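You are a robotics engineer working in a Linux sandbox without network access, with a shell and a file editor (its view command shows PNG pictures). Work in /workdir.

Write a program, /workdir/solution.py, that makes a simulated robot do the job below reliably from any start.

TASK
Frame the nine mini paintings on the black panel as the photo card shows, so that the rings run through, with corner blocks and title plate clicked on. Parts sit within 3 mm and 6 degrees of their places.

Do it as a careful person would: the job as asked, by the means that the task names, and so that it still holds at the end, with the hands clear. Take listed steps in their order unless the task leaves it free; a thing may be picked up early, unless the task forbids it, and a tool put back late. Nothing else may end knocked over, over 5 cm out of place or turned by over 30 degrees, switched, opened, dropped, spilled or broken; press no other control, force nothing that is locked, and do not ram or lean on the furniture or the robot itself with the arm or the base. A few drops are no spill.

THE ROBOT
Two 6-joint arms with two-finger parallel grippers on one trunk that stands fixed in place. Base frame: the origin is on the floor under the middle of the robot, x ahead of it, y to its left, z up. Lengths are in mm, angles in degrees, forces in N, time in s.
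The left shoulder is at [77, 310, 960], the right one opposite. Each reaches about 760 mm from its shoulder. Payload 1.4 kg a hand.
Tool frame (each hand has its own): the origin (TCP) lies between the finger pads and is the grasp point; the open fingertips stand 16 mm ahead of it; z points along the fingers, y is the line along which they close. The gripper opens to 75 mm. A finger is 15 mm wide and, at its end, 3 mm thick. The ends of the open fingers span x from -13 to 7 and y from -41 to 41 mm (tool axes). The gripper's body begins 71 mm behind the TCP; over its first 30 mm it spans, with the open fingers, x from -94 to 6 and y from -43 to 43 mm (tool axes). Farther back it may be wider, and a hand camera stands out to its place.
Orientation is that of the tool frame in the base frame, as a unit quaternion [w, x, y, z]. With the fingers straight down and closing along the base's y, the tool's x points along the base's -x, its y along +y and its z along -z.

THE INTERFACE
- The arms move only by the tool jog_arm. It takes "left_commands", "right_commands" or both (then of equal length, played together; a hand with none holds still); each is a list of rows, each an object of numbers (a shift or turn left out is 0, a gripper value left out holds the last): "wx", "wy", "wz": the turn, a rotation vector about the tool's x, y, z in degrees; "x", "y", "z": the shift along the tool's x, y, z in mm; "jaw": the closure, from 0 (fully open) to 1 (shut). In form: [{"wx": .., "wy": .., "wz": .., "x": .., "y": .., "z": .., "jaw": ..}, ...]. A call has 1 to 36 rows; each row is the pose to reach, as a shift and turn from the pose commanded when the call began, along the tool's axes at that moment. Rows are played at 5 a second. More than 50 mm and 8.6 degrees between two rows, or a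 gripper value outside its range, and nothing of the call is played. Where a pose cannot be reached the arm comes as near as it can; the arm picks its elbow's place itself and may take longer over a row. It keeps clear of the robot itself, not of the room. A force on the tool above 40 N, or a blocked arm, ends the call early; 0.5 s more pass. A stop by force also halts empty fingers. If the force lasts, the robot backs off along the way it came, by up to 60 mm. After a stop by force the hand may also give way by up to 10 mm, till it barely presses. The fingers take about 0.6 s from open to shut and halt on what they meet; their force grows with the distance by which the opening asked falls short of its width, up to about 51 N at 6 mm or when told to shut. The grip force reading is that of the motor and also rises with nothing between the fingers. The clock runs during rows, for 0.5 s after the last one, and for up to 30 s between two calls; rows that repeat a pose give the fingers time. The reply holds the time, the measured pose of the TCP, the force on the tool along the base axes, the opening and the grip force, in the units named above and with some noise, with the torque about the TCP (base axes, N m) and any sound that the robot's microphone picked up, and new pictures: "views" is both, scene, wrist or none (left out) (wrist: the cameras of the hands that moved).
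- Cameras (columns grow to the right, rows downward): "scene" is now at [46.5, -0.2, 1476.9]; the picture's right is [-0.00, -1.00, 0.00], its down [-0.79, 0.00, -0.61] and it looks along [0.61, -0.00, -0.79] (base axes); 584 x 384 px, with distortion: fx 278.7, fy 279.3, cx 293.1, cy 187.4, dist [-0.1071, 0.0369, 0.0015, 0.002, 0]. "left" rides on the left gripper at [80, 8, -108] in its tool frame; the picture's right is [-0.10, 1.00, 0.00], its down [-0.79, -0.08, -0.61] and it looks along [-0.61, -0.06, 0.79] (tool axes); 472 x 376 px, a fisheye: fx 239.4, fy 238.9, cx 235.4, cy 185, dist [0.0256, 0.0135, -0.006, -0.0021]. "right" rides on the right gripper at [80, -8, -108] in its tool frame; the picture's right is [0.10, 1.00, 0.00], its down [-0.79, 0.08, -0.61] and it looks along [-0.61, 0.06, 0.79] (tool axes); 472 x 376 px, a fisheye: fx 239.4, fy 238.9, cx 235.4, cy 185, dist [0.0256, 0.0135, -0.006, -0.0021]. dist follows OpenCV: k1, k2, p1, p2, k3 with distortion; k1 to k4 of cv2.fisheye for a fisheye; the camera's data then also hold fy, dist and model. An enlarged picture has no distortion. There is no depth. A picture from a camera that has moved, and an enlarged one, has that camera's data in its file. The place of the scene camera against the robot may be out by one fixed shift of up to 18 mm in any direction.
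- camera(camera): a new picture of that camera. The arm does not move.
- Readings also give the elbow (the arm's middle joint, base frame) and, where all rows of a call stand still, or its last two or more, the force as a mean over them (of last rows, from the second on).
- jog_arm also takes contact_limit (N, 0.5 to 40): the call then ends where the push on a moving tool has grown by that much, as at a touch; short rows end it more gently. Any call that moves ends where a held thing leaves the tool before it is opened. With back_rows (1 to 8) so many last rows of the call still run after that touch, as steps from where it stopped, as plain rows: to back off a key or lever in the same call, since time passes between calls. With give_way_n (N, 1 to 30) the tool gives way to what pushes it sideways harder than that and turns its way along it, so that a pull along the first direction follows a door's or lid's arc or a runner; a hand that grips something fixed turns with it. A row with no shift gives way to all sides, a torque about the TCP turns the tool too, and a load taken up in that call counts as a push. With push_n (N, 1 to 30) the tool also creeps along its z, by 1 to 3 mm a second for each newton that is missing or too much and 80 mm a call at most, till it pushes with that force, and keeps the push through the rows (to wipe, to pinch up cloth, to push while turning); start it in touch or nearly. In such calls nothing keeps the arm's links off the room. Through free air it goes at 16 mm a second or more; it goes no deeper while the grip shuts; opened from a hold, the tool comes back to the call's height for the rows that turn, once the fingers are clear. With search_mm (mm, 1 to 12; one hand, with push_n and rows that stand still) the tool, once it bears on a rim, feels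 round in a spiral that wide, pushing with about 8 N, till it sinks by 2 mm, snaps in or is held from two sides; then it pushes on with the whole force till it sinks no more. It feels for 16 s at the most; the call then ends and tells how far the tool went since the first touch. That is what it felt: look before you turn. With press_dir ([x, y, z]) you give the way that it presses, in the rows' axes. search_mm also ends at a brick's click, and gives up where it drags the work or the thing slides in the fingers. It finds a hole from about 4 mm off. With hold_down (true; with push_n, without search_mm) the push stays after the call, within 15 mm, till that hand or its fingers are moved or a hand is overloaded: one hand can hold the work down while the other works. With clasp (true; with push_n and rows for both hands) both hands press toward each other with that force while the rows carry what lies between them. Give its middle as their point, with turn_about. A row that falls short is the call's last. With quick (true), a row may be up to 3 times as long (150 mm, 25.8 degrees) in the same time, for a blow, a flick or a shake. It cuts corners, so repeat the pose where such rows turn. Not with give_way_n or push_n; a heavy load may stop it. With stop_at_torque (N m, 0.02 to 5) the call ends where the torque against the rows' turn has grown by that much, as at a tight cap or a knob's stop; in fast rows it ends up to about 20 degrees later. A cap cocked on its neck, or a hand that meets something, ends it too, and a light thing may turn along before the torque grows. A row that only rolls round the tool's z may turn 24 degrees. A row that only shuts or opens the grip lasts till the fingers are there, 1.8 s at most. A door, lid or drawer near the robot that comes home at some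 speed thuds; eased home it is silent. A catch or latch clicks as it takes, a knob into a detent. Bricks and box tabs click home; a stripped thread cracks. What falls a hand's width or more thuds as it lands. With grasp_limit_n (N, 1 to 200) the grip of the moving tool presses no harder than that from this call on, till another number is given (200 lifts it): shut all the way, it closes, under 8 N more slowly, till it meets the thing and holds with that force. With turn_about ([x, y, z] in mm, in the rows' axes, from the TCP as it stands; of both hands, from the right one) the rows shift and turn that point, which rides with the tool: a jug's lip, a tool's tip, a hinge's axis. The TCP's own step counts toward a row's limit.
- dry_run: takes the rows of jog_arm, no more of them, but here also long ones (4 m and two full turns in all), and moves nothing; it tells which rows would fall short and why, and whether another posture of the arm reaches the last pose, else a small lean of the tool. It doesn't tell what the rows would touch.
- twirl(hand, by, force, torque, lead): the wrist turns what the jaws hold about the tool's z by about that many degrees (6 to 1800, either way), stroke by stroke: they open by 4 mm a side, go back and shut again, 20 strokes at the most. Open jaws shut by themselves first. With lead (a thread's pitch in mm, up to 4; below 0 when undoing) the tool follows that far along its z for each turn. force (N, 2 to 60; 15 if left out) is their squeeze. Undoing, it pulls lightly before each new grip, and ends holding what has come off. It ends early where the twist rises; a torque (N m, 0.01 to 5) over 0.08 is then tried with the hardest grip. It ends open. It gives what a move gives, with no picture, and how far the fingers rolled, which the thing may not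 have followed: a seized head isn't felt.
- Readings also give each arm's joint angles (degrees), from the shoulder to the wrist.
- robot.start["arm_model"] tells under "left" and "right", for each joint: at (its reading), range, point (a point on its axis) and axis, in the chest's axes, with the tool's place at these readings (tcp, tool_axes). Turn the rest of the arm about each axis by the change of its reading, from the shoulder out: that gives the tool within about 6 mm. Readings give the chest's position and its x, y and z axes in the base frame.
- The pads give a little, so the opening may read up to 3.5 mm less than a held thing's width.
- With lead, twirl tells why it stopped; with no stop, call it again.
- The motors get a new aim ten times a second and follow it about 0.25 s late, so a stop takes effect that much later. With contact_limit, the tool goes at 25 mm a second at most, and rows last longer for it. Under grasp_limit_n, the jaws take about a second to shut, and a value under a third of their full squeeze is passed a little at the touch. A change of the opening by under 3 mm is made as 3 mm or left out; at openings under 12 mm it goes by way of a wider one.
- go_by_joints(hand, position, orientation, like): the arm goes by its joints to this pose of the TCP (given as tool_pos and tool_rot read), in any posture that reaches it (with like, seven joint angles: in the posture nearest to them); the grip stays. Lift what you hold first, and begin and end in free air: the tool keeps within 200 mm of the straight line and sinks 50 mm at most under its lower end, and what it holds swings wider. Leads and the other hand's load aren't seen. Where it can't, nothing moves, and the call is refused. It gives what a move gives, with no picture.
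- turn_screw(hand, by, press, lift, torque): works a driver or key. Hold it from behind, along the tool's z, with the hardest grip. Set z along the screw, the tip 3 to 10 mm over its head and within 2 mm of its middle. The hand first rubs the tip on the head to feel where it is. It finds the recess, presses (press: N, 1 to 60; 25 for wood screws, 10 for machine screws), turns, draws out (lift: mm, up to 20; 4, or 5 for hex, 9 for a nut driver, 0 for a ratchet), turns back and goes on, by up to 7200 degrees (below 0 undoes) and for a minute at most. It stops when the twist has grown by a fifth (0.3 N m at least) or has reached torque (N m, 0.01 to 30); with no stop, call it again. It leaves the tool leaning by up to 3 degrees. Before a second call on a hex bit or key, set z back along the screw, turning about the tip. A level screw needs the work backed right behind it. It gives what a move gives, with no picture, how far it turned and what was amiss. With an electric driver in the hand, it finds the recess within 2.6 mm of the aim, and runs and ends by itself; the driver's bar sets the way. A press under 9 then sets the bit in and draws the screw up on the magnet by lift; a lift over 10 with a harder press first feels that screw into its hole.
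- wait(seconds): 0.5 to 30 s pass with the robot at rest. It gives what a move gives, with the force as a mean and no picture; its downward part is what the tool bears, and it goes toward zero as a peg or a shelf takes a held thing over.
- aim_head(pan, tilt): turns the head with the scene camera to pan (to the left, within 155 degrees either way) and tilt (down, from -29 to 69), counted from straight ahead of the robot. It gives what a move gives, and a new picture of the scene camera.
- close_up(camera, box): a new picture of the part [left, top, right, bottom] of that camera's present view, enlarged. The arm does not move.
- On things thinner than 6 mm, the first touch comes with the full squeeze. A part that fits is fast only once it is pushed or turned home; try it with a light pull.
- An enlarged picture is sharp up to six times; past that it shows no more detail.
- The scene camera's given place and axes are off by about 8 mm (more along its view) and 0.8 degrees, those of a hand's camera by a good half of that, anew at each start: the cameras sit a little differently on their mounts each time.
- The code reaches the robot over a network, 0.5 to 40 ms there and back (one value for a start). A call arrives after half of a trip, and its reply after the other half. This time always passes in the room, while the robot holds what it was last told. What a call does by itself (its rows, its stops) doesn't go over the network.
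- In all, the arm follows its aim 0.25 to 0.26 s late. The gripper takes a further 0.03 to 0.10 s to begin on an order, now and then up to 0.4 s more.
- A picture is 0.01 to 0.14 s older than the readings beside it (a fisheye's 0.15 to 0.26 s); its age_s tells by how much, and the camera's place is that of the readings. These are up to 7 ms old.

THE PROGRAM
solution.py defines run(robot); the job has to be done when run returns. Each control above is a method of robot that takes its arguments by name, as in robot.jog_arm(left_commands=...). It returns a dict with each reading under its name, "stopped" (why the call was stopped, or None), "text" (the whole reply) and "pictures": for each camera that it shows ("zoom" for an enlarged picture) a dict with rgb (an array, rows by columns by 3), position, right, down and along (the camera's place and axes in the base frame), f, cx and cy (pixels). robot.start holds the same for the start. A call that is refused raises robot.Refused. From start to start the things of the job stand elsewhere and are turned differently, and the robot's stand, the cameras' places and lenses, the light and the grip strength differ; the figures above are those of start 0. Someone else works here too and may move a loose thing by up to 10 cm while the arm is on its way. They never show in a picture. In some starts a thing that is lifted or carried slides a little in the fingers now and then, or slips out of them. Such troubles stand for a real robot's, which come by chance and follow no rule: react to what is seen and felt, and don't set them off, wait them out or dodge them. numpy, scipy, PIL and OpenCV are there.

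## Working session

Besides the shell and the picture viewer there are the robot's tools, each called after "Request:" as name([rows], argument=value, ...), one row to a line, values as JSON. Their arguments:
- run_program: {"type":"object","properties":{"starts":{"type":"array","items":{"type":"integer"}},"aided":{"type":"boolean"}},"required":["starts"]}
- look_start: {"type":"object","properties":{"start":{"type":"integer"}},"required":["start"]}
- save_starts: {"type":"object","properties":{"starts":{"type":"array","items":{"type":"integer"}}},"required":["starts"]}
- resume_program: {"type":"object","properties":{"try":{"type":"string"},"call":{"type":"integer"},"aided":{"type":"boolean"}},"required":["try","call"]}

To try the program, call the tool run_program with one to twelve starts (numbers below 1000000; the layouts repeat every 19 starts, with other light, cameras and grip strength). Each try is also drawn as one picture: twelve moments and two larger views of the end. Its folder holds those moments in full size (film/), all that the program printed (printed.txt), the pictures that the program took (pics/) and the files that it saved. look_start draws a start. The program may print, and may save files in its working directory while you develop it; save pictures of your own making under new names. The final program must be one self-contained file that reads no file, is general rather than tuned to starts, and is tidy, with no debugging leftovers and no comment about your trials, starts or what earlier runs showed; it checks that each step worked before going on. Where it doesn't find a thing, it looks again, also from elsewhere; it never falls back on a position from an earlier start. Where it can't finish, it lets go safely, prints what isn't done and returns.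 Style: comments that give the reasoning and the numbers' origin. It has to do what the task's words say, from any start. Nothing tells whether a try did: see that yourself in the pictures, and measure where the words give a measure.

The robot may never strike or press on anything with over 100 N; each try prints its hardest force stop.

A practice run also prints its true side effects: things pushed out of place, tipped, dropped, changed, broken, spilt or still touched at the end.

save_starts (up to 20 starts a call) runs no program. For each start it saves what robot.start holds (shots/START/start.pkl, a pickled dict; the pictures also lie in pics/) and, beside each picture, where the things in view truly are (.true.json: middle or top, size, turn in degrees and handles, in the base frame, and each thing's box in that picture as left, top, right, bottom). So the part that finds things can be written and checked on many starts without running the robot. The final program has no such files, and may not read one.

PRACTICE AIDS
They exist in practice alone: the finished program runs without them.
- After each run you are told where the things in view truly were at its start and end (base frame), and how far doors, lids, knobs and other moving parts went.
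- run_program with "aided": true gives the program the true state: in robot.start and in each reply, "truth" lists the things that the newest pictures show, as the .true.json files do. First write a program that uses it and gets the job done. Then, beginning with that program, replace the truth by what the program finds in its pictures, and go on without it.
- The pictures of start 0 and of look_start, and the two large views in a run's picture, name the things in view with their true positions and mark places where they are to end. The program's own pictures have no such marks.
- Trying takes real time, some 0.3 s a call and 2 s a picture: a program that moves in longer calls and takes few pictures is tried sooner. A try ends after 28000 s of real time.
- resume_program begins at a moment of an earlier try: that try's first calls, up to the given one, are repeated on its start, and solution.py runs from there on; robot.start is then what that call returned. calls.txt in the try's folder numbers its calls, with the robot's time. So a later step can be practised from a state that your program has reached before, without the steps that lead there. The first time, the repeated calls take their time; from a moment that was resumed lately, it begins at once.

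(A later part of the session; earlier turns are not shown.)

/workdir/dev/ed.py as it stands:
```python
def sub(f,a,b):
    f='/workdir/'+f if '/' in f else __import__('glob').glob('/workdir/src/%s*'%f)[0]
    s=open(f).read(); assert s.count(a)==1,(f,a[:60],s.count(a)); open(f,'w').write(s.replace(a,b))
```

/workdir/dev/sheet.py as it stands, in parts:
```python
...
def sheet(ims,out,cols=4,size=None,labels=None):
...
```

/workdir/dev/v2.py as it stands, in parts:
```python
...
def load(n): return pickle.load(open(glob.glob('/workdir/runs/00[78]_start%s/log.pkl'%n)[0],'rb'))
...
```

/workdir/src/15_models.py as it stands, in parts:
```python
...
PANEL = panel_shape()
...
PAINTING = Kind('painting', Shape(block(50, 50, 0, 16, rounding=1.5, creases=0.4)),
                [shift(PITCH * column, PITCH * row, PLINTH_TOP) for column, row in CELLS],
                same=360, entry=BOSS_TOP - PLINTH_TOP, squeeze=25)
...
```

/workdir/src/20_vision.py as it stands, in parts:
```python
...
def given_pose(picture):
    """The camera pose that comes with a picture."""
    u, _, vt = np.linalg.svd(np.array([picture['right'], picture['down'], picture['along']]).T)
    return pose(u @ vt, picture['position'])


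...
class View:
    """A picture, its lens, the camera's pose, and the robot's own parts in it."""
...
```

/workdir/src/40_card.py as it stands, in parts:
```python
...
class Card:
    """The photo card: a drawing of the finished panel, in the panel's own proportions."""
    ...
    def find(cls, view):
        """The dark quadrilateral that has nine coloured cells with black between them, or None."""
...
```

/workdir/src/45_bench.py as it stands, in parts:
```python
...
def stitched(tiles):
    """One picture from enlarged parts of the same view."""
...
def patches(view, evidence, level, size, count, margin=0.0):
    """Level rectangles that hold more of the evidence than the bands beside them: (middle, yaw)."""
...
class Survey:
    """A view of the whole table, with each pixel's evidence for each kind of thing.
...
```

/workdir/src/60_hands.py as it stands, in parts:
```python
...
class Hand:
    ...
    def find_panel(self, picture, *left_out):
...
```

```bash
cd /workdir; cat src/70_job.py; cat dev/dbg.py
```

```text
# ----------------------------------------------------------------------------
# The job.
# ----------------------------------------------------------------------------

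class Job:
    MOST_STEPS = 75         # the 18 parts take up to 30; the rest is for what goes wrong
    MOST_SLIDES = 6
    PANS = (0, 20, -20)     # where the head looks while something is missing

    def __init__(self, robot):
        self.robot, self.head = robot, Head(robot)
        self.hands = [Hand(robot, name) for name in ('left', 'right')]
        self.arms = [hand.arm for hand in self.hands]
        self.bench, self.active, self.stale, self.slides = None, self.hands[0], False, 0

    def hand_of(self, arm):
        """That arm's hand, with the other out of its way."""
        self.park(arm)
        self.active = self.hands[self.arms.index(arm)]
        return self.active

    def park(self, but=None):
        for hand in self.hands:
            if hand.arm is not but and not hand.parked:
                self.active = hand
                hand.park()

    def put_away(self, hand):
        """Sets down what a hand still holds: it is not to be carried off the table."""
        hand.check_load()
        part = hand.arm.load
        if part:
            step = Planner(self.bench, self.arms, self.station()[1]).staged(part)
            self.hand_of(hand.arm).set_down(*((step.goal, step.rest) if step.arm else (part.pose, part.pose)))

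    def look_over(self, pan=0):
        self.put_away(self.active)
        self.park()
        self.bench.review(self.head.survey(self.bench.level, pan))
        self.stale = False

    def carry_out(self, step):
        hand, part = self.hand_of(step.arm), step.part
        if step.push:
            self.stale = True
            hand.nudge(part, step.grasp, step.rest, *step.push)
        elif hand.pick(part, step.grasp):
            if step.seat is None:
                hand.set_down(step.goal, step.rest)
                self.stale = apart(step.goal, step.rest)[1] > 1  # where it has tipped to is not sure
            else:
                hand.seat(step.seat, step.goal)

    def revisit(self, part):
        """Takes a hand to a seated part that is in doubt."""
        costs, _, frame = min(Planner(self.bench, self.arms).seating(part.kind, part.seat), key=lambda way: way[0].min())
        part.home = costs.min() == np.inf
        if not part.home:
            arm, index = np.unravel_index(costs.argmin(), costs.shape)
            hand, grasp = self.hand_of(self.arms[arm]), GRASPS[part.kind][index]
            hand.travel(hand.above(self.bench.panel @ frame @ grasp.frame, 14, grasp.width + 15), grasp.width + 15)
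            hand.confirm(part)

    def slide_panel(self, station):
        """By the pad nearest to a line through the panel's middle, so that it does not swing."""
        bench, terrain = self.bench, self.bench.terrain()
        way, best = unit((station - bench.panel)[:3, 3]), (np.inf,)
        self.slides, self.stale = self.slides + 1, True
        for cell, seat in enumerate(PAINTING.seats):
            if any(part.cell == cell and part.seat is not None for part in bench.parts):
                grasps = [grasp for grasp in GRASPS[PAINTING] if grasp.cost == 0]
            else:
                grasps = [Grasp(turn(z=yaw) @ pinch(-3, 4, -6.5, lean), 41.4, lean) for yaw in range(0, 360, 90)
                          for lean in LEANS]
            lever = transform(bench.panel, seat[:3, 3] + (0, 16, 0)) - bench.panel[:3, 3]
            costs = (grasp_costs(self.arms, terrain, bench.panel @ seat, grasps)
                     + [strain(arm, station @ seat @ np.array([grasp.frame for grasp in grasps])) for arm in self.arms]
                     + abs(np.cross(lever, way)[2]) / 15 - (lever @ way) / 100)
            arm, index = np.unravel_index(costs.argmin(), costs.shape)
            best = min(best, (costs.min(), self.arms[arm], seat, grasps[index]), key=lambda item: item[0])
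        if best[0] < np.inf:
            self.hand_of(best[1]).slide_panel(station, *best[2:])

    def station(self):
        return self.bench.station() if self.slides < self.MOST_SLIDES else (None, None)

    def advance(self):
        """Does the next thing that needs doing. Tells whether there was one."""
        bench = self.bench
        for hand in self.hands:
            if not hand.ready:
                self.hand_of(hand.arm).get_bearings()
                return True
        station, sweep = self.station()
        planner = Planner(bench, self.arms, sweep)

        def clearing(parts):
            return planner.next_step(parts, bench.open_seats, aside=True) or planner.next_nudge(parts)

        step = clearing(bench.strays())
        for part in bench.parts:
            if not step and part.seat is not None and not part.home:
                self.revisit(part)
                return True
        if sweep and not step:
            # Once the panel is drawn in, its near rim is by the table's edge, where a part that
            # slips would fall to the floor. So that rim is filled first.
            step = planner.next_step(bench.loose(), bench.near_seats, limit=3 * REGRIP)
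            in_the_way = [part for part in bench.loose() if not bench.on_panel(part)
                          and sweep.distance(transform(part.pose, part.kind.skin)).min() < 2]
            if not step and not in_the_way:
                self.slide_panel(station)
                return True
            step = step or clearing(in_the_way)
        wanted = [part for part in bench.loose() if bench.open_seats(part)]
        step = step or planner.next_step(wanted, bench.open_seats) or planner.next_nudge(wanted)
        if step:
            self.carry_out(step)
        return bool(step)

    def undone(self):
        notes = []
        for kind in KINDS:
            home = [part for part in self.bench.parts if part.kind is kind and part.home]
            if len(home) < len(kind.seats):
                notes.append(f'{len(kind.seats) - len(home)} x {kind.name} not in place')
            notes += [f'no click heard from a {part}' for part in home if kind.clicks and not part.clicked]
        return notes

    def work(self):
        """Works till a fresh look from the head shows nothing more to do."""
        idle = 0
        for _ in range(self.MOST_STEPS):
            try:
                if self.stale or idle:
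                    self.look_over(self.PANS[max(idle - 1, 0)])
                idle = 0 if self.advance() else idle + 1
            except (Trouble, self.robot.Refused) as trouble:
                print(f'Looking again: {trouble}')
                self.active.arm.note_failure()
                self.stale, idle = True, 0
            if idle > len(self.PANS) or (idle > 1 and not self.undone()):
                break

    def clear_hands(self):
        """Puts back what is still held, and parks."""
        for hand in self.hands:
            try:
                self.put_away(hand)
            except (Trouble, self.robot.Refused):
                hand.release()
            with contextlib.suppress(Trouble, self.robot.Refused):
                hand.park()

    def run(self):
        self.clear_hands()
        self.bench = self.head.first_look()
        if self.bench is None:
            print('Not done: the panel or the photo card is nowhere to be seen.')
            return
        for hand in self.hands:
            hand.bench = self.bench
        try:
            self.work()
        finally:
            self.clear_hands()
        print('Not done: ' + '; '.join(self.undone()) if self.undone() else 'Done: all parts are in place.')


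def run(robot):
    Job(robot).run()
"""debug wrapper: traces and overlays; solution.py = exec of src + this"""
import os,traceback
np.set_printoptions(suppress=True,linewidth=250,precision=1)
_LOG=[]; _OUT=open('trace.txt','w'); _N=[0]; _T0=time.time()
STD=('clock','left_','right_','left j','right j','chest','head pan')
def _say(*a): print('%4d %5.0f'%(len(_LOG),_CLK[0]),*a,file=_OUT,flush=True)
_CLK=[0]
def _draw(view,items,others=()):
    im=np.ascontiguousarray(view.image[:,:,::-1].astype(np.uint8))
    for shape,frame in items:
        e=Edges(view,shape,frame,[o for o in others if o[1] is not frame],spacing=7)
        for p,r in zip(e.pixels,e.rim):
            cv2.circle(im,tuple(int(v) for v in np.round(p*16)),14,(0,255,0) if r else (255,0,255),-1,cv2.LINE_AA,4)
    return im
class Rec:
    def __init__(s,robot): s._r=robot; s.start=robot.start; s.Refused=robot.Refused
    def __getattr__(s,n):
        def f(**k):
            r=getattr(s._r,n)(**k); _CLK[0]=r.get('clock',_CLK[0])
            _LOG.append(dict(name=n,args=k,reply={a:b for a,b in r.items() if a!='pictures'}))
            for p in r.get('pictures',{}).values(): p['call']=len(_LOG)
            if n in('jog_arm','wait'):
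                ex=[l[:200] for l in r['text'].split('\n') if l and not l.startswith(STD)]
                if ex: _say('   !',ex)
            return r
        return f
_FITS=[]; _refine=refine
def refine(shape,frame,views,spread,others=(),*a,**k):
    f=_refine(shape,frame,views,spread,others,*a,**k); _FITS.append((f,shape,views[0],others)); return f
_vinit=View.__init__
def _vi(s,picture,*a,**k): _vinit(s,picture,*a,**k); s.picture=picture
View.__init__=_vi
_CASES=[]
def _wrap(cls,name,before=None,after=None):
    old=getattr(cls,name)
    def f(s,*a,**k):
        c=before(s,*a,**k) if before else None
        r=None
        try: r=old(s,*a,**k); return r
        finally:
            if after: after(s,c,r,*a,**k)
    setattr(cls,name,f)
def _best(tag,near=None):
    if not _FITS: return ''
    f,shape,view,others=max(_FITS,key=lambda x:x[0].support) if near is None else min(_FITS,key=lambda x:sum(apart(x[0].pose,near)))
    os.makedirs('ov',exist_ok=True)
    cv2.imwrite('ov/%04d_%s.jpg'%(view.picture.get('call',0),tag),_draw(view,[(shape,f.pose)],others))
    _CASES.append(dict(tag=tag,call=view.picture.get('call',0),pic={k:(cv2.imencode('.png',v)[1] if k=='rgb' else v) for k,v in view.picture.items()},camera=view.camera,pose=f.pose,support=f.support,screens=view.screens if False else None,opening=_LOG and {h:[e for e in _LOG if 'left_grip_width' in e['reply']][-1]['reply'][h+'_grip_width'] for h in('left','right')}))
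    return 's%.2f n%d/%d'%(f.support,f.count,len(_FITS))
def _clr(*a,**k): _FITS.clear()
def _tag(shape): return next((k.name[:4] for k in KINDS if k.shape is shape),'panel')
def _b_loc(s,view,shape,frames,*a): _FITS.clear(); return None,s.arm.tool(),frames[0][0]
_SEEN=[]
def _a_loc(s,c,r,view,shape,frames,*a):
    if r is not None: _SEEN.append(dict(call=len(_LOG),arm=s.arm.name,tag=_tag(shape),reading=s.arm.reading,tool=s.arm.tool(),before=c[1],thing=r,mount=s.arm.mount,load=bool(s.arm.load)))
    _say('  loc',_tag(shape),_best(_tag(shape)),'NONE' if r is None else 'arm %s thing %s'%(twist_between(c[1],s.arm.tool()),twist_between(c[2],r)))
_wrap(Hand,'locate',_b_loc,_a_loc)
def _b_ld(s,p,**k): _FITS.clear(); return s.arm.hold
_wrap(Hand,'find_load',_b_ld,lambda s,c,r,p,**k:_say('  load',_best('hold'+_tag(s.arm.load.shape),s.arm.hold),twist_between(c,s.arm.hold),'w',s.arm.opening))
_wrap(Hand,'look_at_seat',None,lambda s,c,r,g:r is not None and _say('   seat',twist_between(np.eye(4),inverse(s.bench.panel@g)@s.arm.tool()@s.arm.hold),'zmax %.1f'%r[:,2].max()))
def _a_sits(s,c,r,p):
    _FITS[:]=[f for f in _FITS if f[1] is p.shape]
    _say('  SITS',p,r,_best('insp'+_tag(p.shape)),*['%.2f%s'%(f[0].support,twist_between(p.pose,f[0].pose)) for f in _FITS[:3]])
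_wrap(Hand,'sits',None,_a_sits)
_wrap(Hand,'press',None,lambda s,c,r,p:_say('  PRESS',p,p.clicked))
_wrap(Hand,'slide_panel',lambda s,st,*a:_say('SLIDE',s.arm.name,s.bench.panel[:3,3],'to',st[:3,3]))
_wrap(Job,'revisit',lambda s,p:_say('REVISIT',p,p.seat))
_wrap(Bench,'identify',None,lambda s,c,r,v,p:r or _say('  identify changed',p))
_wrap(Bench,'holes_show',None,lambda s,c,r,v,p,f:r and r>-.25 and _say('  holes %.2f'%r))
_HOME=[]
def _a_home(s,c,r,sv,p,fit):
    _HOME.append('%s%d:%.2f/%.1f/%.1f%s'%(p.kind.name[:2],p.seat,s.score(sv,p.kind,fit),*apart(fit.pose,p.pose),'' if r else '!!'))
_wrap(Bench,'seems_home',None,_a_home)
_wrap(Bench,'review',None,lambda s,c,r,sv:(_HOME and _say('  home',*_HOME),_HOME.clear()))
_tinit=Trouble.__init__
def _ti(s,*a): _tinit(s,*a); _say('TROUBLE',*a)
Trouble.__init__=_ti
_wrap(Hand,'lower',None,lambda s,c,r,*a,**k:_say('  lower short',r if r is None else round(r,1),'F',s.arm.force))
_wrap(Hand,'shut',None,lambda s,c,r,w,q:_say('  shut',w,s.arm.opening))
_wrap(Arm,'find_fingers',_clr,lambda s,c,r:_say('mount',s.name,_best('mount'),twist_between(s.mount,inverse(r.pose)@s.mount)))
def _b_step(s,st): _say('STEP',st.part,st.part.pose[:3,3],st.arm.name,'cost %.1f lean %d seat'%(st.cost,st.grasp.lean),st.seat,st.push or st.goal[:3,3],'real %.0f'%(time.time()-_T0))
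_wrap(Job,'carry_out',_b_step)
def _a_sv(s,c,r,survey):
    os.makedirs('ov',exist_ok=True); th=s.things(); cv2.imwrite('ov/%04d_survey.jpg'%len(_LOG),_draw(survey.view,th,th)[0:600,60:1620])
    _say('survey',len(s.parts),'panel',s.panel[:3,3],round(heading(s.panel[:3,0]),1),'edge',s.edge[:3,3])
_wrap(Bench,'find_parts',None,_a_sv)
_run=run
def run(robot):
    try: _run(Rec(robot))
    except Exception: _say(traceback.format_exc()); raise
    finally:
        pickle.dump(dict(log=_LOG,cases=_CASES,seen=_SEEN),open('log.pkl','wb')); _say('END real %.0f'%(time.time()-_T0))
```

```bash
cd /workdir; ls runs/017_start44 runs/017_start44/film; cat dev/sheet.py; cat dev/lib.py dev/c1.py dev/t2.py dev/sv.py dev/ts.sh dev/tr.sh dev/ed.py
```

```text
runs/017_start44:
calls.txt
film
film.png
log.pkl
ov
pics
printed.txt
solution.py
trace.txt

runs/017_start44/film:
00_0s.png
01_28s.png
02_71s.png
03_112s.png
04_161s.png
05_236s.png
06_367s.png
07_513s.png
08_671s.png
09_787s.png
10_921s.png
11_1055s.png
import cv2,numpy as np,sys
def sheet(ims,out,cols=4,size=None,labels=None):
    ims=[cv2.imread(i) if isinstance(i,str) else i for i in ims]
    if size: ims=[cv2.resize(i,None,fx=size/max(i.shape[:2]),fy=size/max(i.shape[:2]),interpolation=cv2.INTER_AREA if size<max(i.shape[:2]) else cv2.INTER_CUBIC) for i in ims]
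    H=max(i.shape[0] for i in ims); W=max(i.shape[1] for i in ims)
    cols=min(cols,len(ims)); rows=-(-len(ims)//cols)
    o=np.zeros((rows*H,cols*W,3),np.uint8)
    for k,i in enumerate(ims):
        y,x=k//cols*H,k%cols*W
        o[y:y+i.shape[0],x:x+i.shape[1]]=i
        cv2.putText(o,str(labels[k] if labels else k),(x+3,y+16),0,0.55,(0,0,255),2)
    cv2.imwrite(out,o)
if __name__=='__main__':
    sheet(sys.argv[4:],sys.argv[1],int(sys.argv[2]),int(sys.argv[3]) or None,[f.split('/')[-1][:-4] for f in sys.argv[4:]])
import glob,pickle,json,sys,time
for _f in sorted(glob.glob('/workdir/src/*.py')):
    exec(compile(open(_f).read(),_f,'exec'))
from sheet import sheet
np.set_printoptions(suppress=True,linewidth=170,precision=2)
def draw(view,items,others=(),scale=1.0):
    im=cv2.resize(view.image[:,:,::-1].astype(np.uint8),None,fx=scale,fy=scale,interpolation=cv2.INTER_CUBIC)
    for shape,frame in items:
        e=Edges(view,shape,frame,[o for o in others if o[1] is not frame],spacing=5)
        for p,r in zip(e.pixels,e.rim):
            cv2.circle(im,tuple(int(v) for v in np.round(((p+0.5)*scale-0.5)*16)),14,(0,255,0) if r else (255,0,255),-1,cv2.LINE_AA,4)
    return im
def tool_of(r,h):
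    q=r[h+'_tool_rot']
    return pose(Rotation.from_quat([q[1],q[2],q[3],q[0]]).as_matrix(),r[h+'_tool_pos'])
from lib import *
def cases(run): return pickle.load(open('../runs/%s/log.pkl'%run,'rb'))['cases']
def view_of(c):
    p=dict(c['pic']); p['rgb']=cv2.imdecode(p['rgb'],1); return View(p,c['camera'])
def crop(v,shape,frame,size=700,overlay=False,pad=25):
    px=v.project(transform(frame,shape.corners)); lo=np.maximum(px.min(0)-pad,0).astype(int); hi=(px.max(0)+pad).astype(int)
    s=size/max(hi-lo)
    im=draw(v,[(shape,frame)] if overlay else [],scale=s)
    lo=(lo*s).astype(int);hi=(hi*s).astype(int)
    return im[lo[1]:hi[1],lo[0]:hi[0]]
def row(ims):
    h=max(i.shape[0] for i in ims); return np.hstack([np.pad(i,((0,h-i.shape[0]),(0,4),(0,0))) for i in ims])
if __name__=='__main__':
    C=[c for c in cases(sys.argv[1]) if 'titl' in c['tag'] and c['call'] in map(int,sys.argv[2:])]
    a=row([crop(view_of(c),PLATE.shape,c['pose']) for c in C]); b=row([crop(view_of(c),PLATE.shape,c['pose'],overlay=True) for c in C])
    cv2.imwrite('../view/a.jpg',np.vstack([a,b]))
    for c in C: print(c['call'],c['tag'],c['support'],(inverse(c['pose'])@c['camera'])[:3,3],c['pic']['f'])
from sv import *
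import lib
def build(n):
    v=scene(n); S=Survey(v,750)
    f=find_panel(S,PANEL,750,45)
    fix=turn_about(turn_onto(f.pose[:3,2],Z_AXIS),v.camera[:3,3]); v.camera=fix@v.camera; P=fix@f.pose
    L=load(n); p=[e['reply']['pictures']['zoom'] for e in L['log'] if e['tag']=='card'][0]
    c=Card.find(View(p,fix@given_pose(p)))
    if c is None:
        p=[e['reply']['pictures']['scene'] for e in L['log'] if e['tag']=='head'][0]
        p=dict(p,rgb=cv2.undistort(p['rgb'],np.array([[p['f'],0,p['cx']],[0,p['f'],p['cy']],[0,0,1]]),np.array(p['dist'])),model=None); c=Card.find(View(p,fix@given_pose(p)))
    B=Bench(S,P,c); B.found={k:[] for k in KINDS}
    old=B.fit_part
    def fp(sv,g,kind,frames):
        r=old(sv,g,kind,frames); B.found[kind].append(r); return r
    B.fit_part=fp
    B.find_parts(S); return S,B,f
if __name__=='__main__':
  ims=[];out={}
  for n in [int(a)+19 for a in sys.argv[1:]] or range(19,38):
    t0=time.time(); S,B,f=build(n); T=truth(n)['things']
    G=shift(*T[0]['centre'][:2],751.6)@turn(z=T[0]['yaw'])@shift(0,16,0); W=G@inverse(B.panel)
    err={}
    for t in T[1:]:
        k={'mini painting':PAINTING,'frame rail':RAIL,'corner block':CORNER}[t['name']]
        ps=[p for p in B.parts if p.kind is k]; d=[transform(W,p.middle())-t['centre'] for p in ps]; i=int(np.argmin([length(x) for x in d])); p=ps[i]
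        tilt=angle_between(p.pose[:3,2],Z_AXIS); dy=(heading((W@p.pose)[:3,0])-t['yaw']+180)%360-180
        err.setdefault(k.name[:4],[]).append((length(d[i]),abs(tilt-t['tilt']),dy,p.cell))
    pl=[p for p in B.parts if p.kind is PLATE]
    print(n%19,'%.2f'%f.support,'edge %.0f'%transform(W,B.edge[:3,3])[0],len(B.boards),len(B.parts),' '.join('%s d%.0f t%.0f'%(k,max(e[0] for e in v),max(e[1] for e in v)) for k,v in err.items()),''.join(str(e[3]) for e in err['pain']),'yaw %.0f'%max(abs(e[2]) for e in err['pain']),
      ' '.join('%.2f/%.2f'%tuple(sorted([s for s,_ in B.found[k]]+[0,0],reverse=True)[len(k.seats)-1:][:2]) for k in KINDS),pl and (transform(W,pl[0].middle()).round(0),round(heading(pl[0].pose[:3,0])),round(angle_between(pl[0].pose[:3,2],Z_AXIS))),'%.0fs'%(time.time()-t0),flush=True)
    th=B.things(); ims.append(draw(S.view,th+[(Shape(block(1,1200,0,1)),B.edge)],th)[60:560,60:1620])
    out[n%19]=(W,B.panel,B.edge,B.boards,B.stand[1],B.level,[(p.kind.name,p.pose,p.cell) for p in B.parts])
    cv2.imwrite('/workdir/view/sv%d.png'%(n%19),ims[-1])
  if len(out)==19: pickle.dump(out,open('benches.pkl','wb'))
from lib import *
from v2 import load
def stitched(tiles):
    f=790.0; lo,hi=np.array([-1.04,-0.33]),np.array([1.04,0.55])
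    size=np.round((hi-lo)*f).astype(int); c=-lo*f
    image=np.zeros((size[1],size[0],3),np.float32); depth=np.zeros(size[::-1],np.float32)
    u,v=np.meshgrid(np.arange(size[0]),np.arange(size[1]))
    flat=(np.dstack([u,v])-c)/f
    for t in tiles:
        px=(flat*t['f']+(t['cx'],t['cy'])).astype(np.float32)
        inner=np.minimum(px,np.array(t['rgb'].shape[1::-1])-1-px).min(axis=-1)
        m=inner>depth
        image[m]=cv2.remap(t['rgb'],px,None,cv2.INTER_CUBIC,borderMode=cv2.BORDER_REPLICATE)[m]; depth=np.maximum(depth,inner)
    return dict(tiles[0],rgb=image,f=f,fy=f,cx=c[0],cy=c[1])
def scene(n):
    L=load(n); t=[e['reply']['pictures']['zoom'] for e in L['log'] if e['tag']=='tile']
    p=stitched(t); return View(p,given_pose(p))
def truth(n):
    return json.load(open('/workdir/shots/%d/pics/000_scene.true.json'%(n%19)))
#!/bin/sh
/workdir/dev/tr.sh "$@" | grep -v "^ *[0-9]* [0-9]* \(loc\|load\|lower\|shut\|seat\|home\|mount\) " | grep -v "SITS.*True\|: touch\|heard: snap\|PRESS.*True" | awk '{k=$3 $4 $5 $6 $7; if (k!=p || $3!="!") print; p=k}'
#!/bin/sh
# short trace: tr.sh RUN [lo hi]
awk -v lo=${2:-0} -v hi=${3:-99999} '$1>=lo && $1<=hi' /workdir/runs/$1/trace.txt | sed -e 's/; the commanded pose[^]]*//' -e 's/the force on the tool changed by as much as was asked/touch/' -e 's/out of reach, approached as far as the arm can/REACH/' -e 's/ real [0-9]*$//' -e 's/  */ /g' | cut -c1-${W:-170}
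def sub(f,a,b):
    f='/workdir/'+f if '/' in f else __import__('glob').glob('/workdir/src/%s*'%f)[0]
    s=open(f).read(); assert s.count(a)==1,(f,a[:60],s.count(a)); open(f,'w').write(s.replace(a,b))
```

```bash
cd /workdir/dev; python3 -c "
import cv2
for n in (44,46,48,49):
    im=cv2.imread('../runs/017_start%d/film.png'%n); print(im.shape)
"; ls ../runs/017_start44/pics | head -20; ls ../runs/017_start44/pics | wc -l; cat ../runs/017_start44/pics/$(ls ../runs/017_start44/pics | grep json | sed -n 8p)
```

```text
(1000, 1280, 3)
(1000, 1280, 3)
(1000, 1280, 3)
(1000, 1280, 3)
000_left.json
000_left.png
000_right.json
000_right.png
000_scene.json
000_scene.png
004_scene.json
004_scene.png
005_zoom.json
005_zoom.png
006_zoom.json
006_zoom.png
007_zoom.json
007_zoom.png
008_zoom.json
008_zoom.png
009_zoom.json
009_zoom.png
010_zoom.json
010_zoom.png
554
{"position": [43.9, 0.0, 1474.0], "right": [0.0004, -1.0, 0.0], "down": [-0.8084, -0.0003, -0.5887], "along": [0.5887, 0.0002, -0.8084], "f": 785.0, "cx": 812.0, "cy": -64.7, "age_s": 0.042}
```

View /workdir/runs/017_start44/film.png

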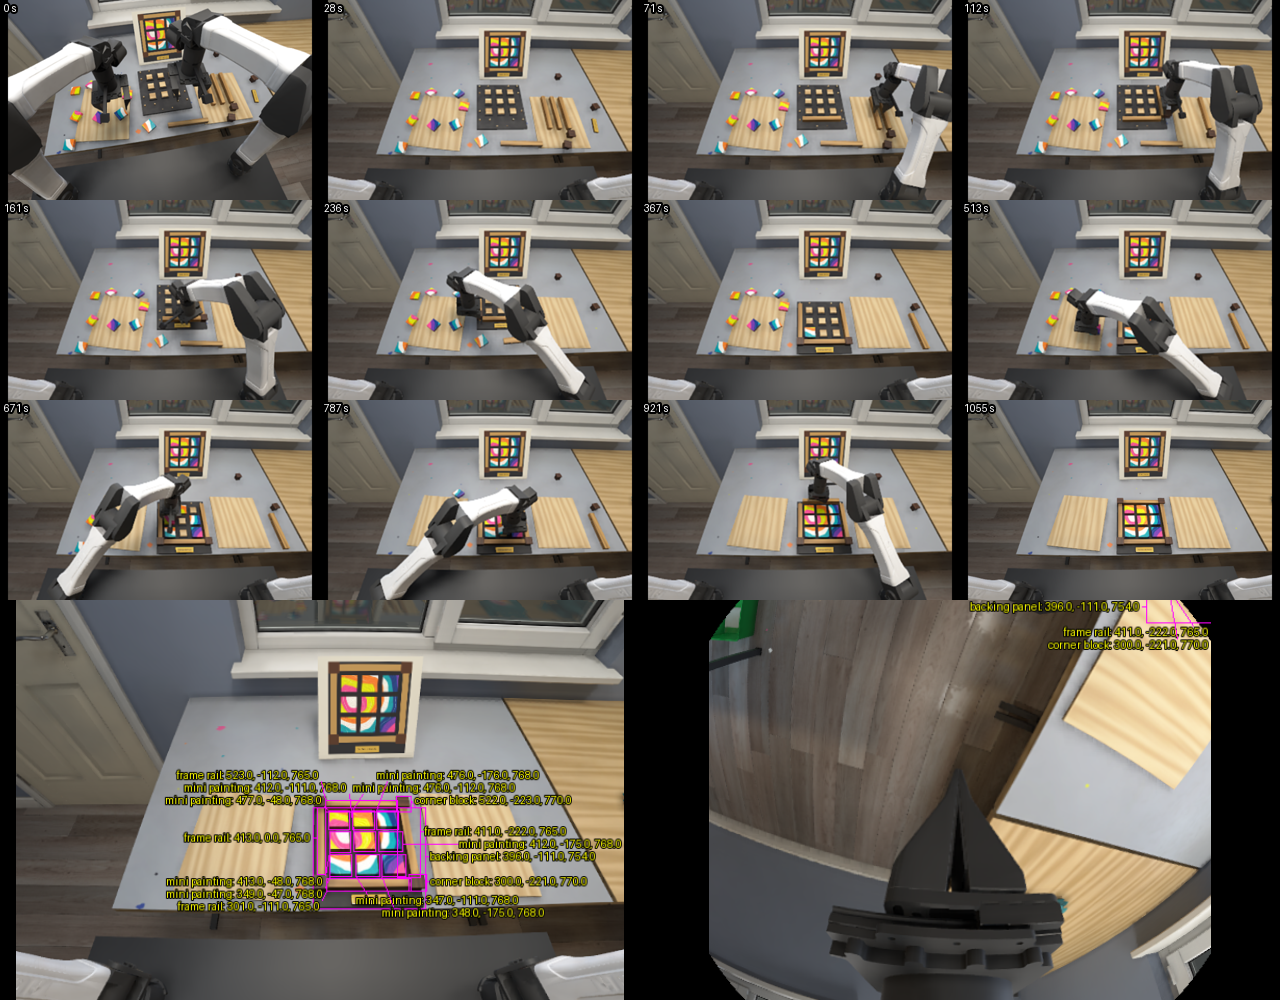

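```bash
cd /workdir/dev; cat > fin.py <<'E'
"""fin.py RUNPREFIX: last head survey of each run, cropped to card + panel"""
from lib import *
import os
def pic(run,name):
    p=json.load(open('../runs/%s/pics/%s.json'%(run,name))); p['rgb']=cv2.imread('../runs/%s/pics/%s.png'%(run,name))[:,:,::-1]; return p
def names(run): return sorted((os.path.basename(f)[:-5] for f in glob.glob('../runs/%s/pics/*.json'%run) if 'true' not in f),key=lambda s:int(s.split('_')[0]))
def surveys(run):
    N=names(run); out=[]; cur=[]
    for n in N:
        p=json.load(open('../runs/%s/pics/%s.json'%(run,n)))
        if 'zoom' in n and p['position'][2]>1400 and 700<p['f']<900:
            cur.append(n)
            if len(cur)==6: out.append(cur); cur=[]
        else: cur=[]
    return out
if __name__=='__main__':
    ims=[];lab=[]
    for d in sorted(sum([glob.glob('../runs/%s*'%a) for a in sys.argv[1:]],[])):
        run=os.path.basename(d); S=surveys(run)
        if not S: continue
        S=[s for s in S if abs(pic(run,s[0])['along'][1])<0.1]
        p=stitched([pic(run,n) for n in S[-1]]); v=View(p,given_pose(p))
        sv=Survey(v,750); g=cv2.blur(np.float32(sv.evidence[PAINTING]),(150,120)); g[:int(g.shape[0]*.45)]=0
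        y,x=np.unravel_index(g.argmax(),g.shape); x=int(np.clip(x,200,g.shape[1]-200))
        im=p['rgb'][:,:,::-1]; ims.append(np.ascontiguousarray(im[0:min(im.shape[0],600),x-190:x+190])); lab.append(run[4:]+' '+open(d+'/printed.txt').read().strip().split('\n')[-1][:14])
    sheet(ims,'../view/fin.jpg',4,None,lab)
E
python3 fin.py 017_start44 017_start46 017_start48 017_start49
```

```text
(no output)
```

View /workdir/view/fin.jpg

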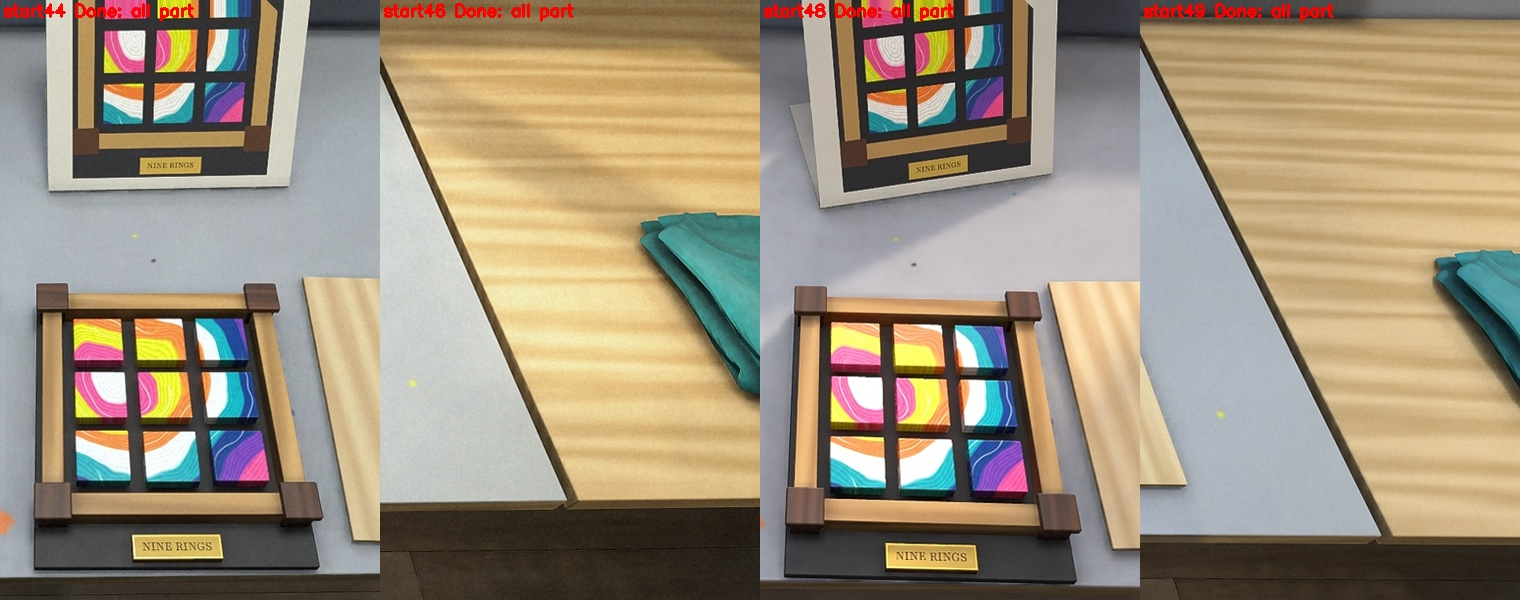

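```bash
cd /workdir/dev; python3 - <<'E'
from ed import sub
sub('dev/fin.py',"""        sv=Survey(v,750); g=cv2.blur(np.float32(sv.evidence[PAINTING]),(150,120)); g[:int(g.shape[0]*.45)]=0
""","""        sv=Survey(v,750); g=cv2.blur(np.float32(sv.evidence[PAINTING]),(150,120)); g[:int(g.shape[0]*.45)]=0; g[:,:450]=0; g[:,1200:]=0
""")
E
python3 fin.py 017_start46 017_start49; ./ts.sh 017_start42 | head -150
```

```text
 25 14 survey 17 panel [576.6 -59.1 766. ] -90.1 edge [291.6 -59.1 754.4]
 44 44 STEP title plate [ 337.2 -111.4 754.4] right cost 1.3 lean -5 seat 0 [ 0. -145. 0.]
 78 84 STEP rail [ 511.6 -352. 763.4] right cost 1.4 lean 0 seat 2 [ -0. -111. 0.]
 105 112 STEP rail [ 512.7 -402. 763.4] right cost 1.8 lean 10 seat 3 [111. -0. 0.]
 130 139 STEP corner block [ 338.7 -495. 763.4] right cost 0.1 lean 0 seat 3 [ 111. -111. 0.]
 166 178 STEP rail [ 594.7 -303.2 763.4] right cost 6.9 lean 30 seat 1 [-111. 0. 0.]
 192 206 STEP corner block [ 381.8 -279.9 763.4] right cost 2.0 lean 20 seat 2 [-111. -111. 0.]
 247 257 STEP painting 1 [361.8 -16.3 754.4] left cost 4.0 lean 0 seat None [435. 155. 763.4]
 268 292 STEP rail [ 419.2 -193.3 764.4] right cost 4.3 lean 0 seat None [ 435. -532. 764.4]
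 272 302 holes -0.05
 272 302 identify changed rail
 272 302 SLIDE right [577.7 -58. 766. ] to [427.4 -58. 766. ]
 303 337 identify changed rail
 303 337 survey 18 panel [432.6 -61.9 766. ] -90.1 edge [291.6 -59.1 754.4]
 303 337 STEP painting 7 [493. 472.8 754.4] left cost 1.2 lean 0 seat 6 [-64. -64. 7.5]
 330 370 STEP painting 8 [347.8 116.9 760.5] left cost 1.3 lean 5 seat 7 [ 0. -64. 7.5]
 357 403 STEP painting 9 [495.3 215.9 763.4] left cost 3.1 lean 20 seat 8 [ 64. -64. 7.5]
 391 438 STEP painting 1 [435.1 152.4 763.4] left cost 3.6 lean 20 seat 0 [-64. 64. 7.5]
 415 466 STEP painting 4 [613.8 394.2 760.1] left cost 4.2 lean 25 seat 3 [-64. 0. 7.5]
 442 496 STEP painting 6 [383.5 404.4 759.7] left cost 5.3 lean 30 seat 5 [64. 0. 7.5]
 466 527 STEP painting 3 [408.3 228.1 763.4] left cost 8.3 lean 0 seat None [400. 155. 763.4]
 483 549 STEP painting 3 [400. 155. 763.4] right cost 4.3 lean 25 seat 2 [64. 64. 7.5]
 511 585 STEP painting 5 [568.4 240.4 763.4] left cost 7.1 lean -10 seat None [435. 225. 763.4]
 529 615 STEP painting 5 [435. 225. 763.4] left cost 2.6 lean 15 seat 4 [0. 0. 7.5]
 553 642 STEP painting 2 [469.4 92.5 754.4] right cost 7.2 lean 25 seat None [ 435. -650. 754.4]
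 558 658 ! ["right hand REACH: row 3 (row 3: the arm can't take that pose from this posture; short by 2.0 mm and 8.0 degrees)"]
 561 660 TROUBLE stopped in row 2 (right hand): the force on the tool passed its limit at 40 N (the readings are from after the stop)
 562 667 ! ['stops so far: 1, the hardest at 40 N']
 568 667 identify changed rail
 568 667 survey 17 panel [432.6 -61.8 766. ] -90.1 edge [291.6 -59.1 754.4]
 568 667 REVISIT rail 3
 569 674 ! ['stops so far: 1, the hardest at 40 N']
 571 675 REVISIT rail 1
 572 679 ! ['stops so far: 1, the hardest at 40 N']
 582 688 identify changed rail
 582 688 survey 17 panel [432.6 -61.9 766. ] -90.0 edge [291.6 -59.1 754.4]
 582 688 REVISIT rail 3
 583 695 ! ['stops so far: 1, the hardest at 40 N']
 585 696 REVISIT rail 1
 586 700 ! ['stops so far: 1, the hardest at 40 N']
 596 709 identify changed rail
 596 709 survey 17 panel [432.6 -61.8 766. ] -90.1 edge [291.6 -59.1 754.4]
 603 714 survey 18 panel [433.4 -63.8 766. ] -90.1 edge [291.6 -59.1 754.4]
 603 714 STEP painting 2 [ 424.1 -123.6 789.5] right cost 1.6 lean 5 seat 1 [ 0. 64. 7.5]
 604 722 ! ['stops so far: 1, the hardest at 40 N']
 606 723 identify changed painting 6
 606 723 STEP painting 6 [ 429.4 -124.7 781.5] right cost 2.4 lean 0 seat 5 [64. 0. 7.5]
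 607 727 ! ['stops so far: 1, the hardest at 40 N']
 636 751 REVISIT painting 1 0
 637 753 ! ['stops so far: 1, the hardest at 40 N']
 647 761 identify changed rail
 647 761 survey 17 panel [432.6 -61.8 766. ] -90.0 edge [291.6 -59.1 754.4]
 654 766 survey 18 panel [433.5 -63.8 766. ] -90.0 edge [291.6 -59.1 754.4]
 654 766 STEP painting 2 [ 424.6 -123.8 789.5] right cost 1.7 lean 10 seat 1 [ 0. 64. 7.5]
 655 774 ! ['stops so far: 1, the hardest at 40 N']
 657 775 identify changed painting 6
 657 775 STEP painting 6 [ 429.9 -125.8 780.9] right cost 2.4 lean 0 seat 5 [64. 0. 7.5]
 658 779 ! ['stops so far: 1, the hardest at 40 N']
 687 803 REVISIT painting 1 0
 688 806 ! ['stops so far: 1, the hardest at 40 N']
 698 813 identify changed rail
 698 813 survey 18 panel [432.6 -61.8 766.1] -90.0 edge [291.6 -59.1 754.4]
 698 813 STEP painting 2 [ 374.5 -126.1 790.7] right cost 1.3 lean 5 seat 1 [ 0. 64. 7.5]
 699 820 ! ['stops so far: 1, the hardest at 40 N']
 701 821 identify changed painting 9
 701 821 STEP painting 9 [ 373.5 -127.1 774.5] right cost 3.0 lean 10 seat 8 [ 64. -64. 7.5]
 702 823 ! ['stops so far: 1, the hardest at 40 N']
 742 855 identify changed rail
 742 855 survey 17 panel [432.7 -61.8 766.1] -90.1 edge [291.6 -59.1 754.4]
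 749 860 survey 18 panel [433.4 -63.7 766.1] -90.1 edge [291.6 -59.1 754.4]
 749 860 STEP painting 2 [469.9 90.5 754.4] left cost 8.6 lean 0 seat None [400. 155. 763.4]
 750 870 ! ['stops so far: 1, the hardest at 40 N']
 752 871 TROUBLE the painting 2 is not where it was
 753 877 ! ['stops so far: 1, the hardest at 40 N']
 760 878 identify changed rail
 760 878 survey 17 panel [432.6 -61.9 766.1] -90.1 edge [291.6 -59.1 754.4]
 766 878 identify changed rail
 766 878 survey 17 panel [432.6 -61.9 766.1] -90.1 edge [291.6 -59.1 754.4]
 773 886 survey 17 panel [433.5 -63.7 766.1] -90.1 edge [291.6 -59.1 754.4]
 780 889 survey 17 panel [432.6 -59.7 766.1] -90.0 edge [291.6 -59.1 754.4]
 780 889 END
```

View /workdir/view/fin.jpg

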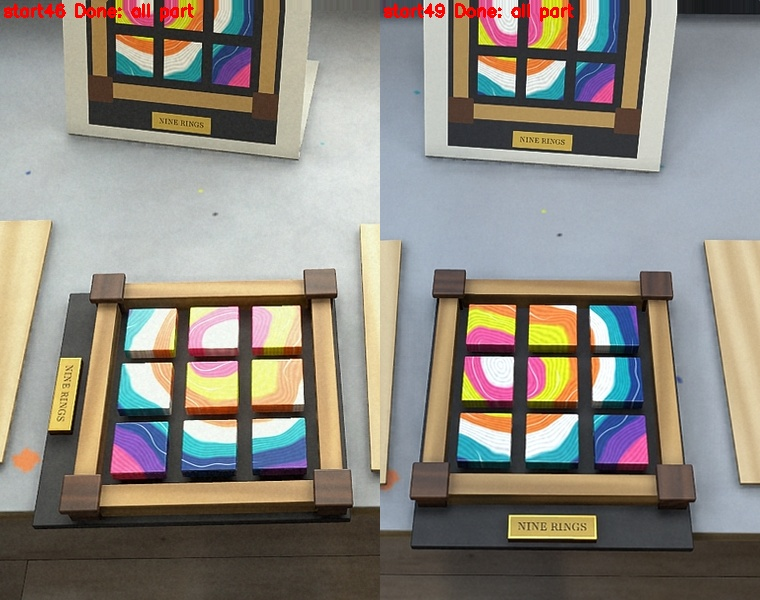

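```bash
cd /workdir/dev; python3 - <<'E'
from fin import *
S=surveys('017_start42'); print(len(S),[s[0] for s in S])
a=stitched([pic('017_start42',n) for n in S[0]])['rgb'][:,:,::-1]
b=stitched([pic('017_start42',n) for n in S[2]])['rgb'][:,:,::-1]
cv2.imwrite('../view/a.jpg',np.vstack([a[150:560,200:1500],b[150:560,200:1500]]),[1,92])
E
```

```text
17 ['005_zoom', '012_zoom', '019_zoom', '332_zoom', '609_zoom', '624_zoom', '638_zoom', '645_zoom', '690_zoom', '697_zoom', '742_zoom', '786_zoom', '793_zoom', '804_zoom', '810_zoom', '817_zoom', '824_zoom']
```

View /workdir/view/a.jpg

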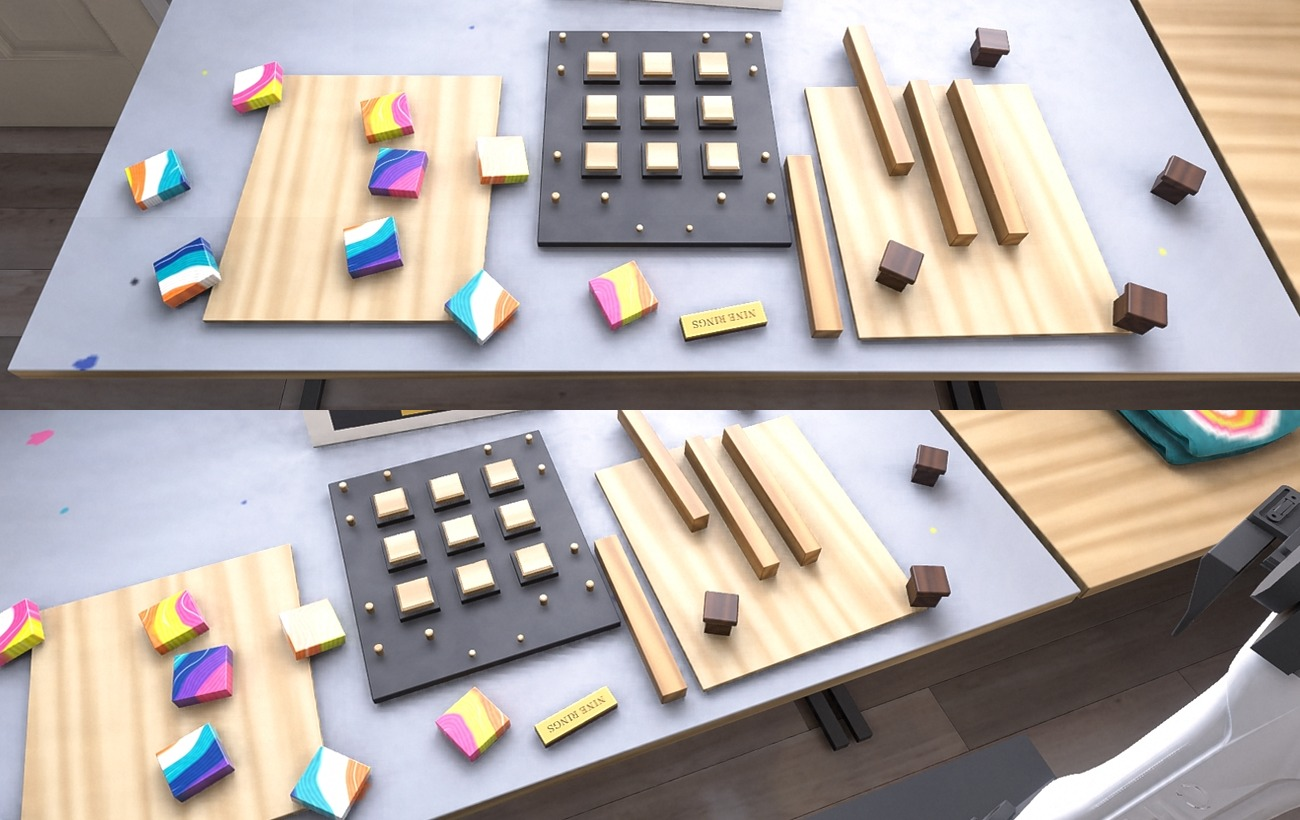

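```bash
cd /workdir/dev; cat > f1.py <<'E'
from fin import *
for d in sorted(glob.glob('../runs/01[3-9]*')):
    run=os.path.basename(d); S=surveys(run)
    if not S: continue
    p=stitched([pic(run,n) for n in S[0]]); v=View(p,given_pose(p)); sv=Survey(v,750)
    f=find_panel(sv,PANEL,750,45)
    N=names(run); i=N.index(S[0][-1]); r=None
    if 'scene' in N[i+1]:
        q=pic(run,N[i+1]); lens=np.array([[q['f'],0,q['cx']],[0,q['f'],q['cy']],[0,0,1]])
        st=cv2.undistort(q['rgb'],lens,np.array(q['dist'])); r=Card.find(View(dict(q,rgb=st,model=None),given_pose(q)))
    print(run,'panel %.2f'%f.support,'grey',sv.grey,N[i+1],r is not None)
E
python3 f1.py; head -30 ../runs/017_start42/calls.txt | cut -c1-150
```

```text
013_start38 panel 0.78 grey [188.19 182.22 176.78] 011_scene True
013_start40 panel 0.80 grey [168.58 176.03 191.36] 011_scene True
016_start39 panel 0.77 grey [145.97 175.64 200.  ] 011_scene True
016_start47 panel 0.82 grey [155.72 166.21 187.63] 011_scene True
016_start50 panel 0.78 grey [188.96 188.21 194.87] 011_scene True
016_start52 panel 0.77 grey [162.34 165.61 165.83] 011_scene True
017_start42 panel 0.18 grey [207.39 211.95 231.37] 011_scene True
017_start44 panel 0.78 grey [162.   169.49 175.86] 011_scene True
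017_start46 panel 0.81 grey [195.19 200.33 197.76] 011_scene True
017_start48 panel 0.79 grey [178.94 175.43 179.76] 011_scene True
017_start49 panel 0.78 grey [155.62 167.06 180.29] 011_scene True
017_start57 panel 0.26 grey [254.25 254.39 254.55] 011_scene True
1 2.7 s jog_arm
2 5.5 s jog_arm
3 6.6 s aim_head
4 6.6 s close_up
5 6.6 s close_up
6 6.7 s close_up
7 6.7 s close_up
8 6.7 s close_up
9 6.7 s close_up
10 10.0 s aim_head
11 10.0 s close_up
12 10.0 s close_up
13 10.0 s close_up
14 10.1 s close_up
15 10.1 s close_up
16 10.1 s close_up
17 13.7 s aim_head
18 13.8 s close_up
19 13.8 s close_up
20 13.8 s close_up
21 13.8 s close_up
22 13.8 s close_up
23 13.8 s close_up
24 15.9 s camera
25 15.9 s close_up
26 22.1 s jog_arm
27 23.1 s wait
28 23.1 s close_up
29 25.9 s jog_arm
30 26.9 s wait
```

```bash
cd /workdir/dev; cat > f2.py <<'E'
from fin import *
ims=[]
for run in ('017_start42','017_start57'):
    S=surveys(run)
    p=stitched([pic(run,n) for n in S[0]]); v=View(p,given_pose(p)); sv=Survey(v,750)
    print(patches(v,sv.dark,750,(256,288),5))
    ims+=[np.hstack([p['rgb'][:,:,::-1],np.dstack([sv.dark*255]*3).astype(np.uint8)])]
sheet(ims,'../view/a.jpg',1,1800)
E
python3 f2.py
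```

```text
[(array([785., 710., 750.]), np.float64(0.0)), (array([230., 225., 750.]), np.float64(6.0)), (array([570., 710., 750.]), np.float64(0.0)), (array([ 225., -420.,  750.]), np.float64(12.0)), (array([355., 705., 750.]), np.float64(0.0))]
[(array([ 225., -690.,  750.]), np.float64(156.0)), (array([ 250., -450.,  750.]), np.float64(15.0)), (array([ 770., -105.,  750.]), np.float64(90.0)), (array([485., 700., 750.]), np.float64(0.0)), (array([225., 495., 750.]), np.float64(12.0))]
```

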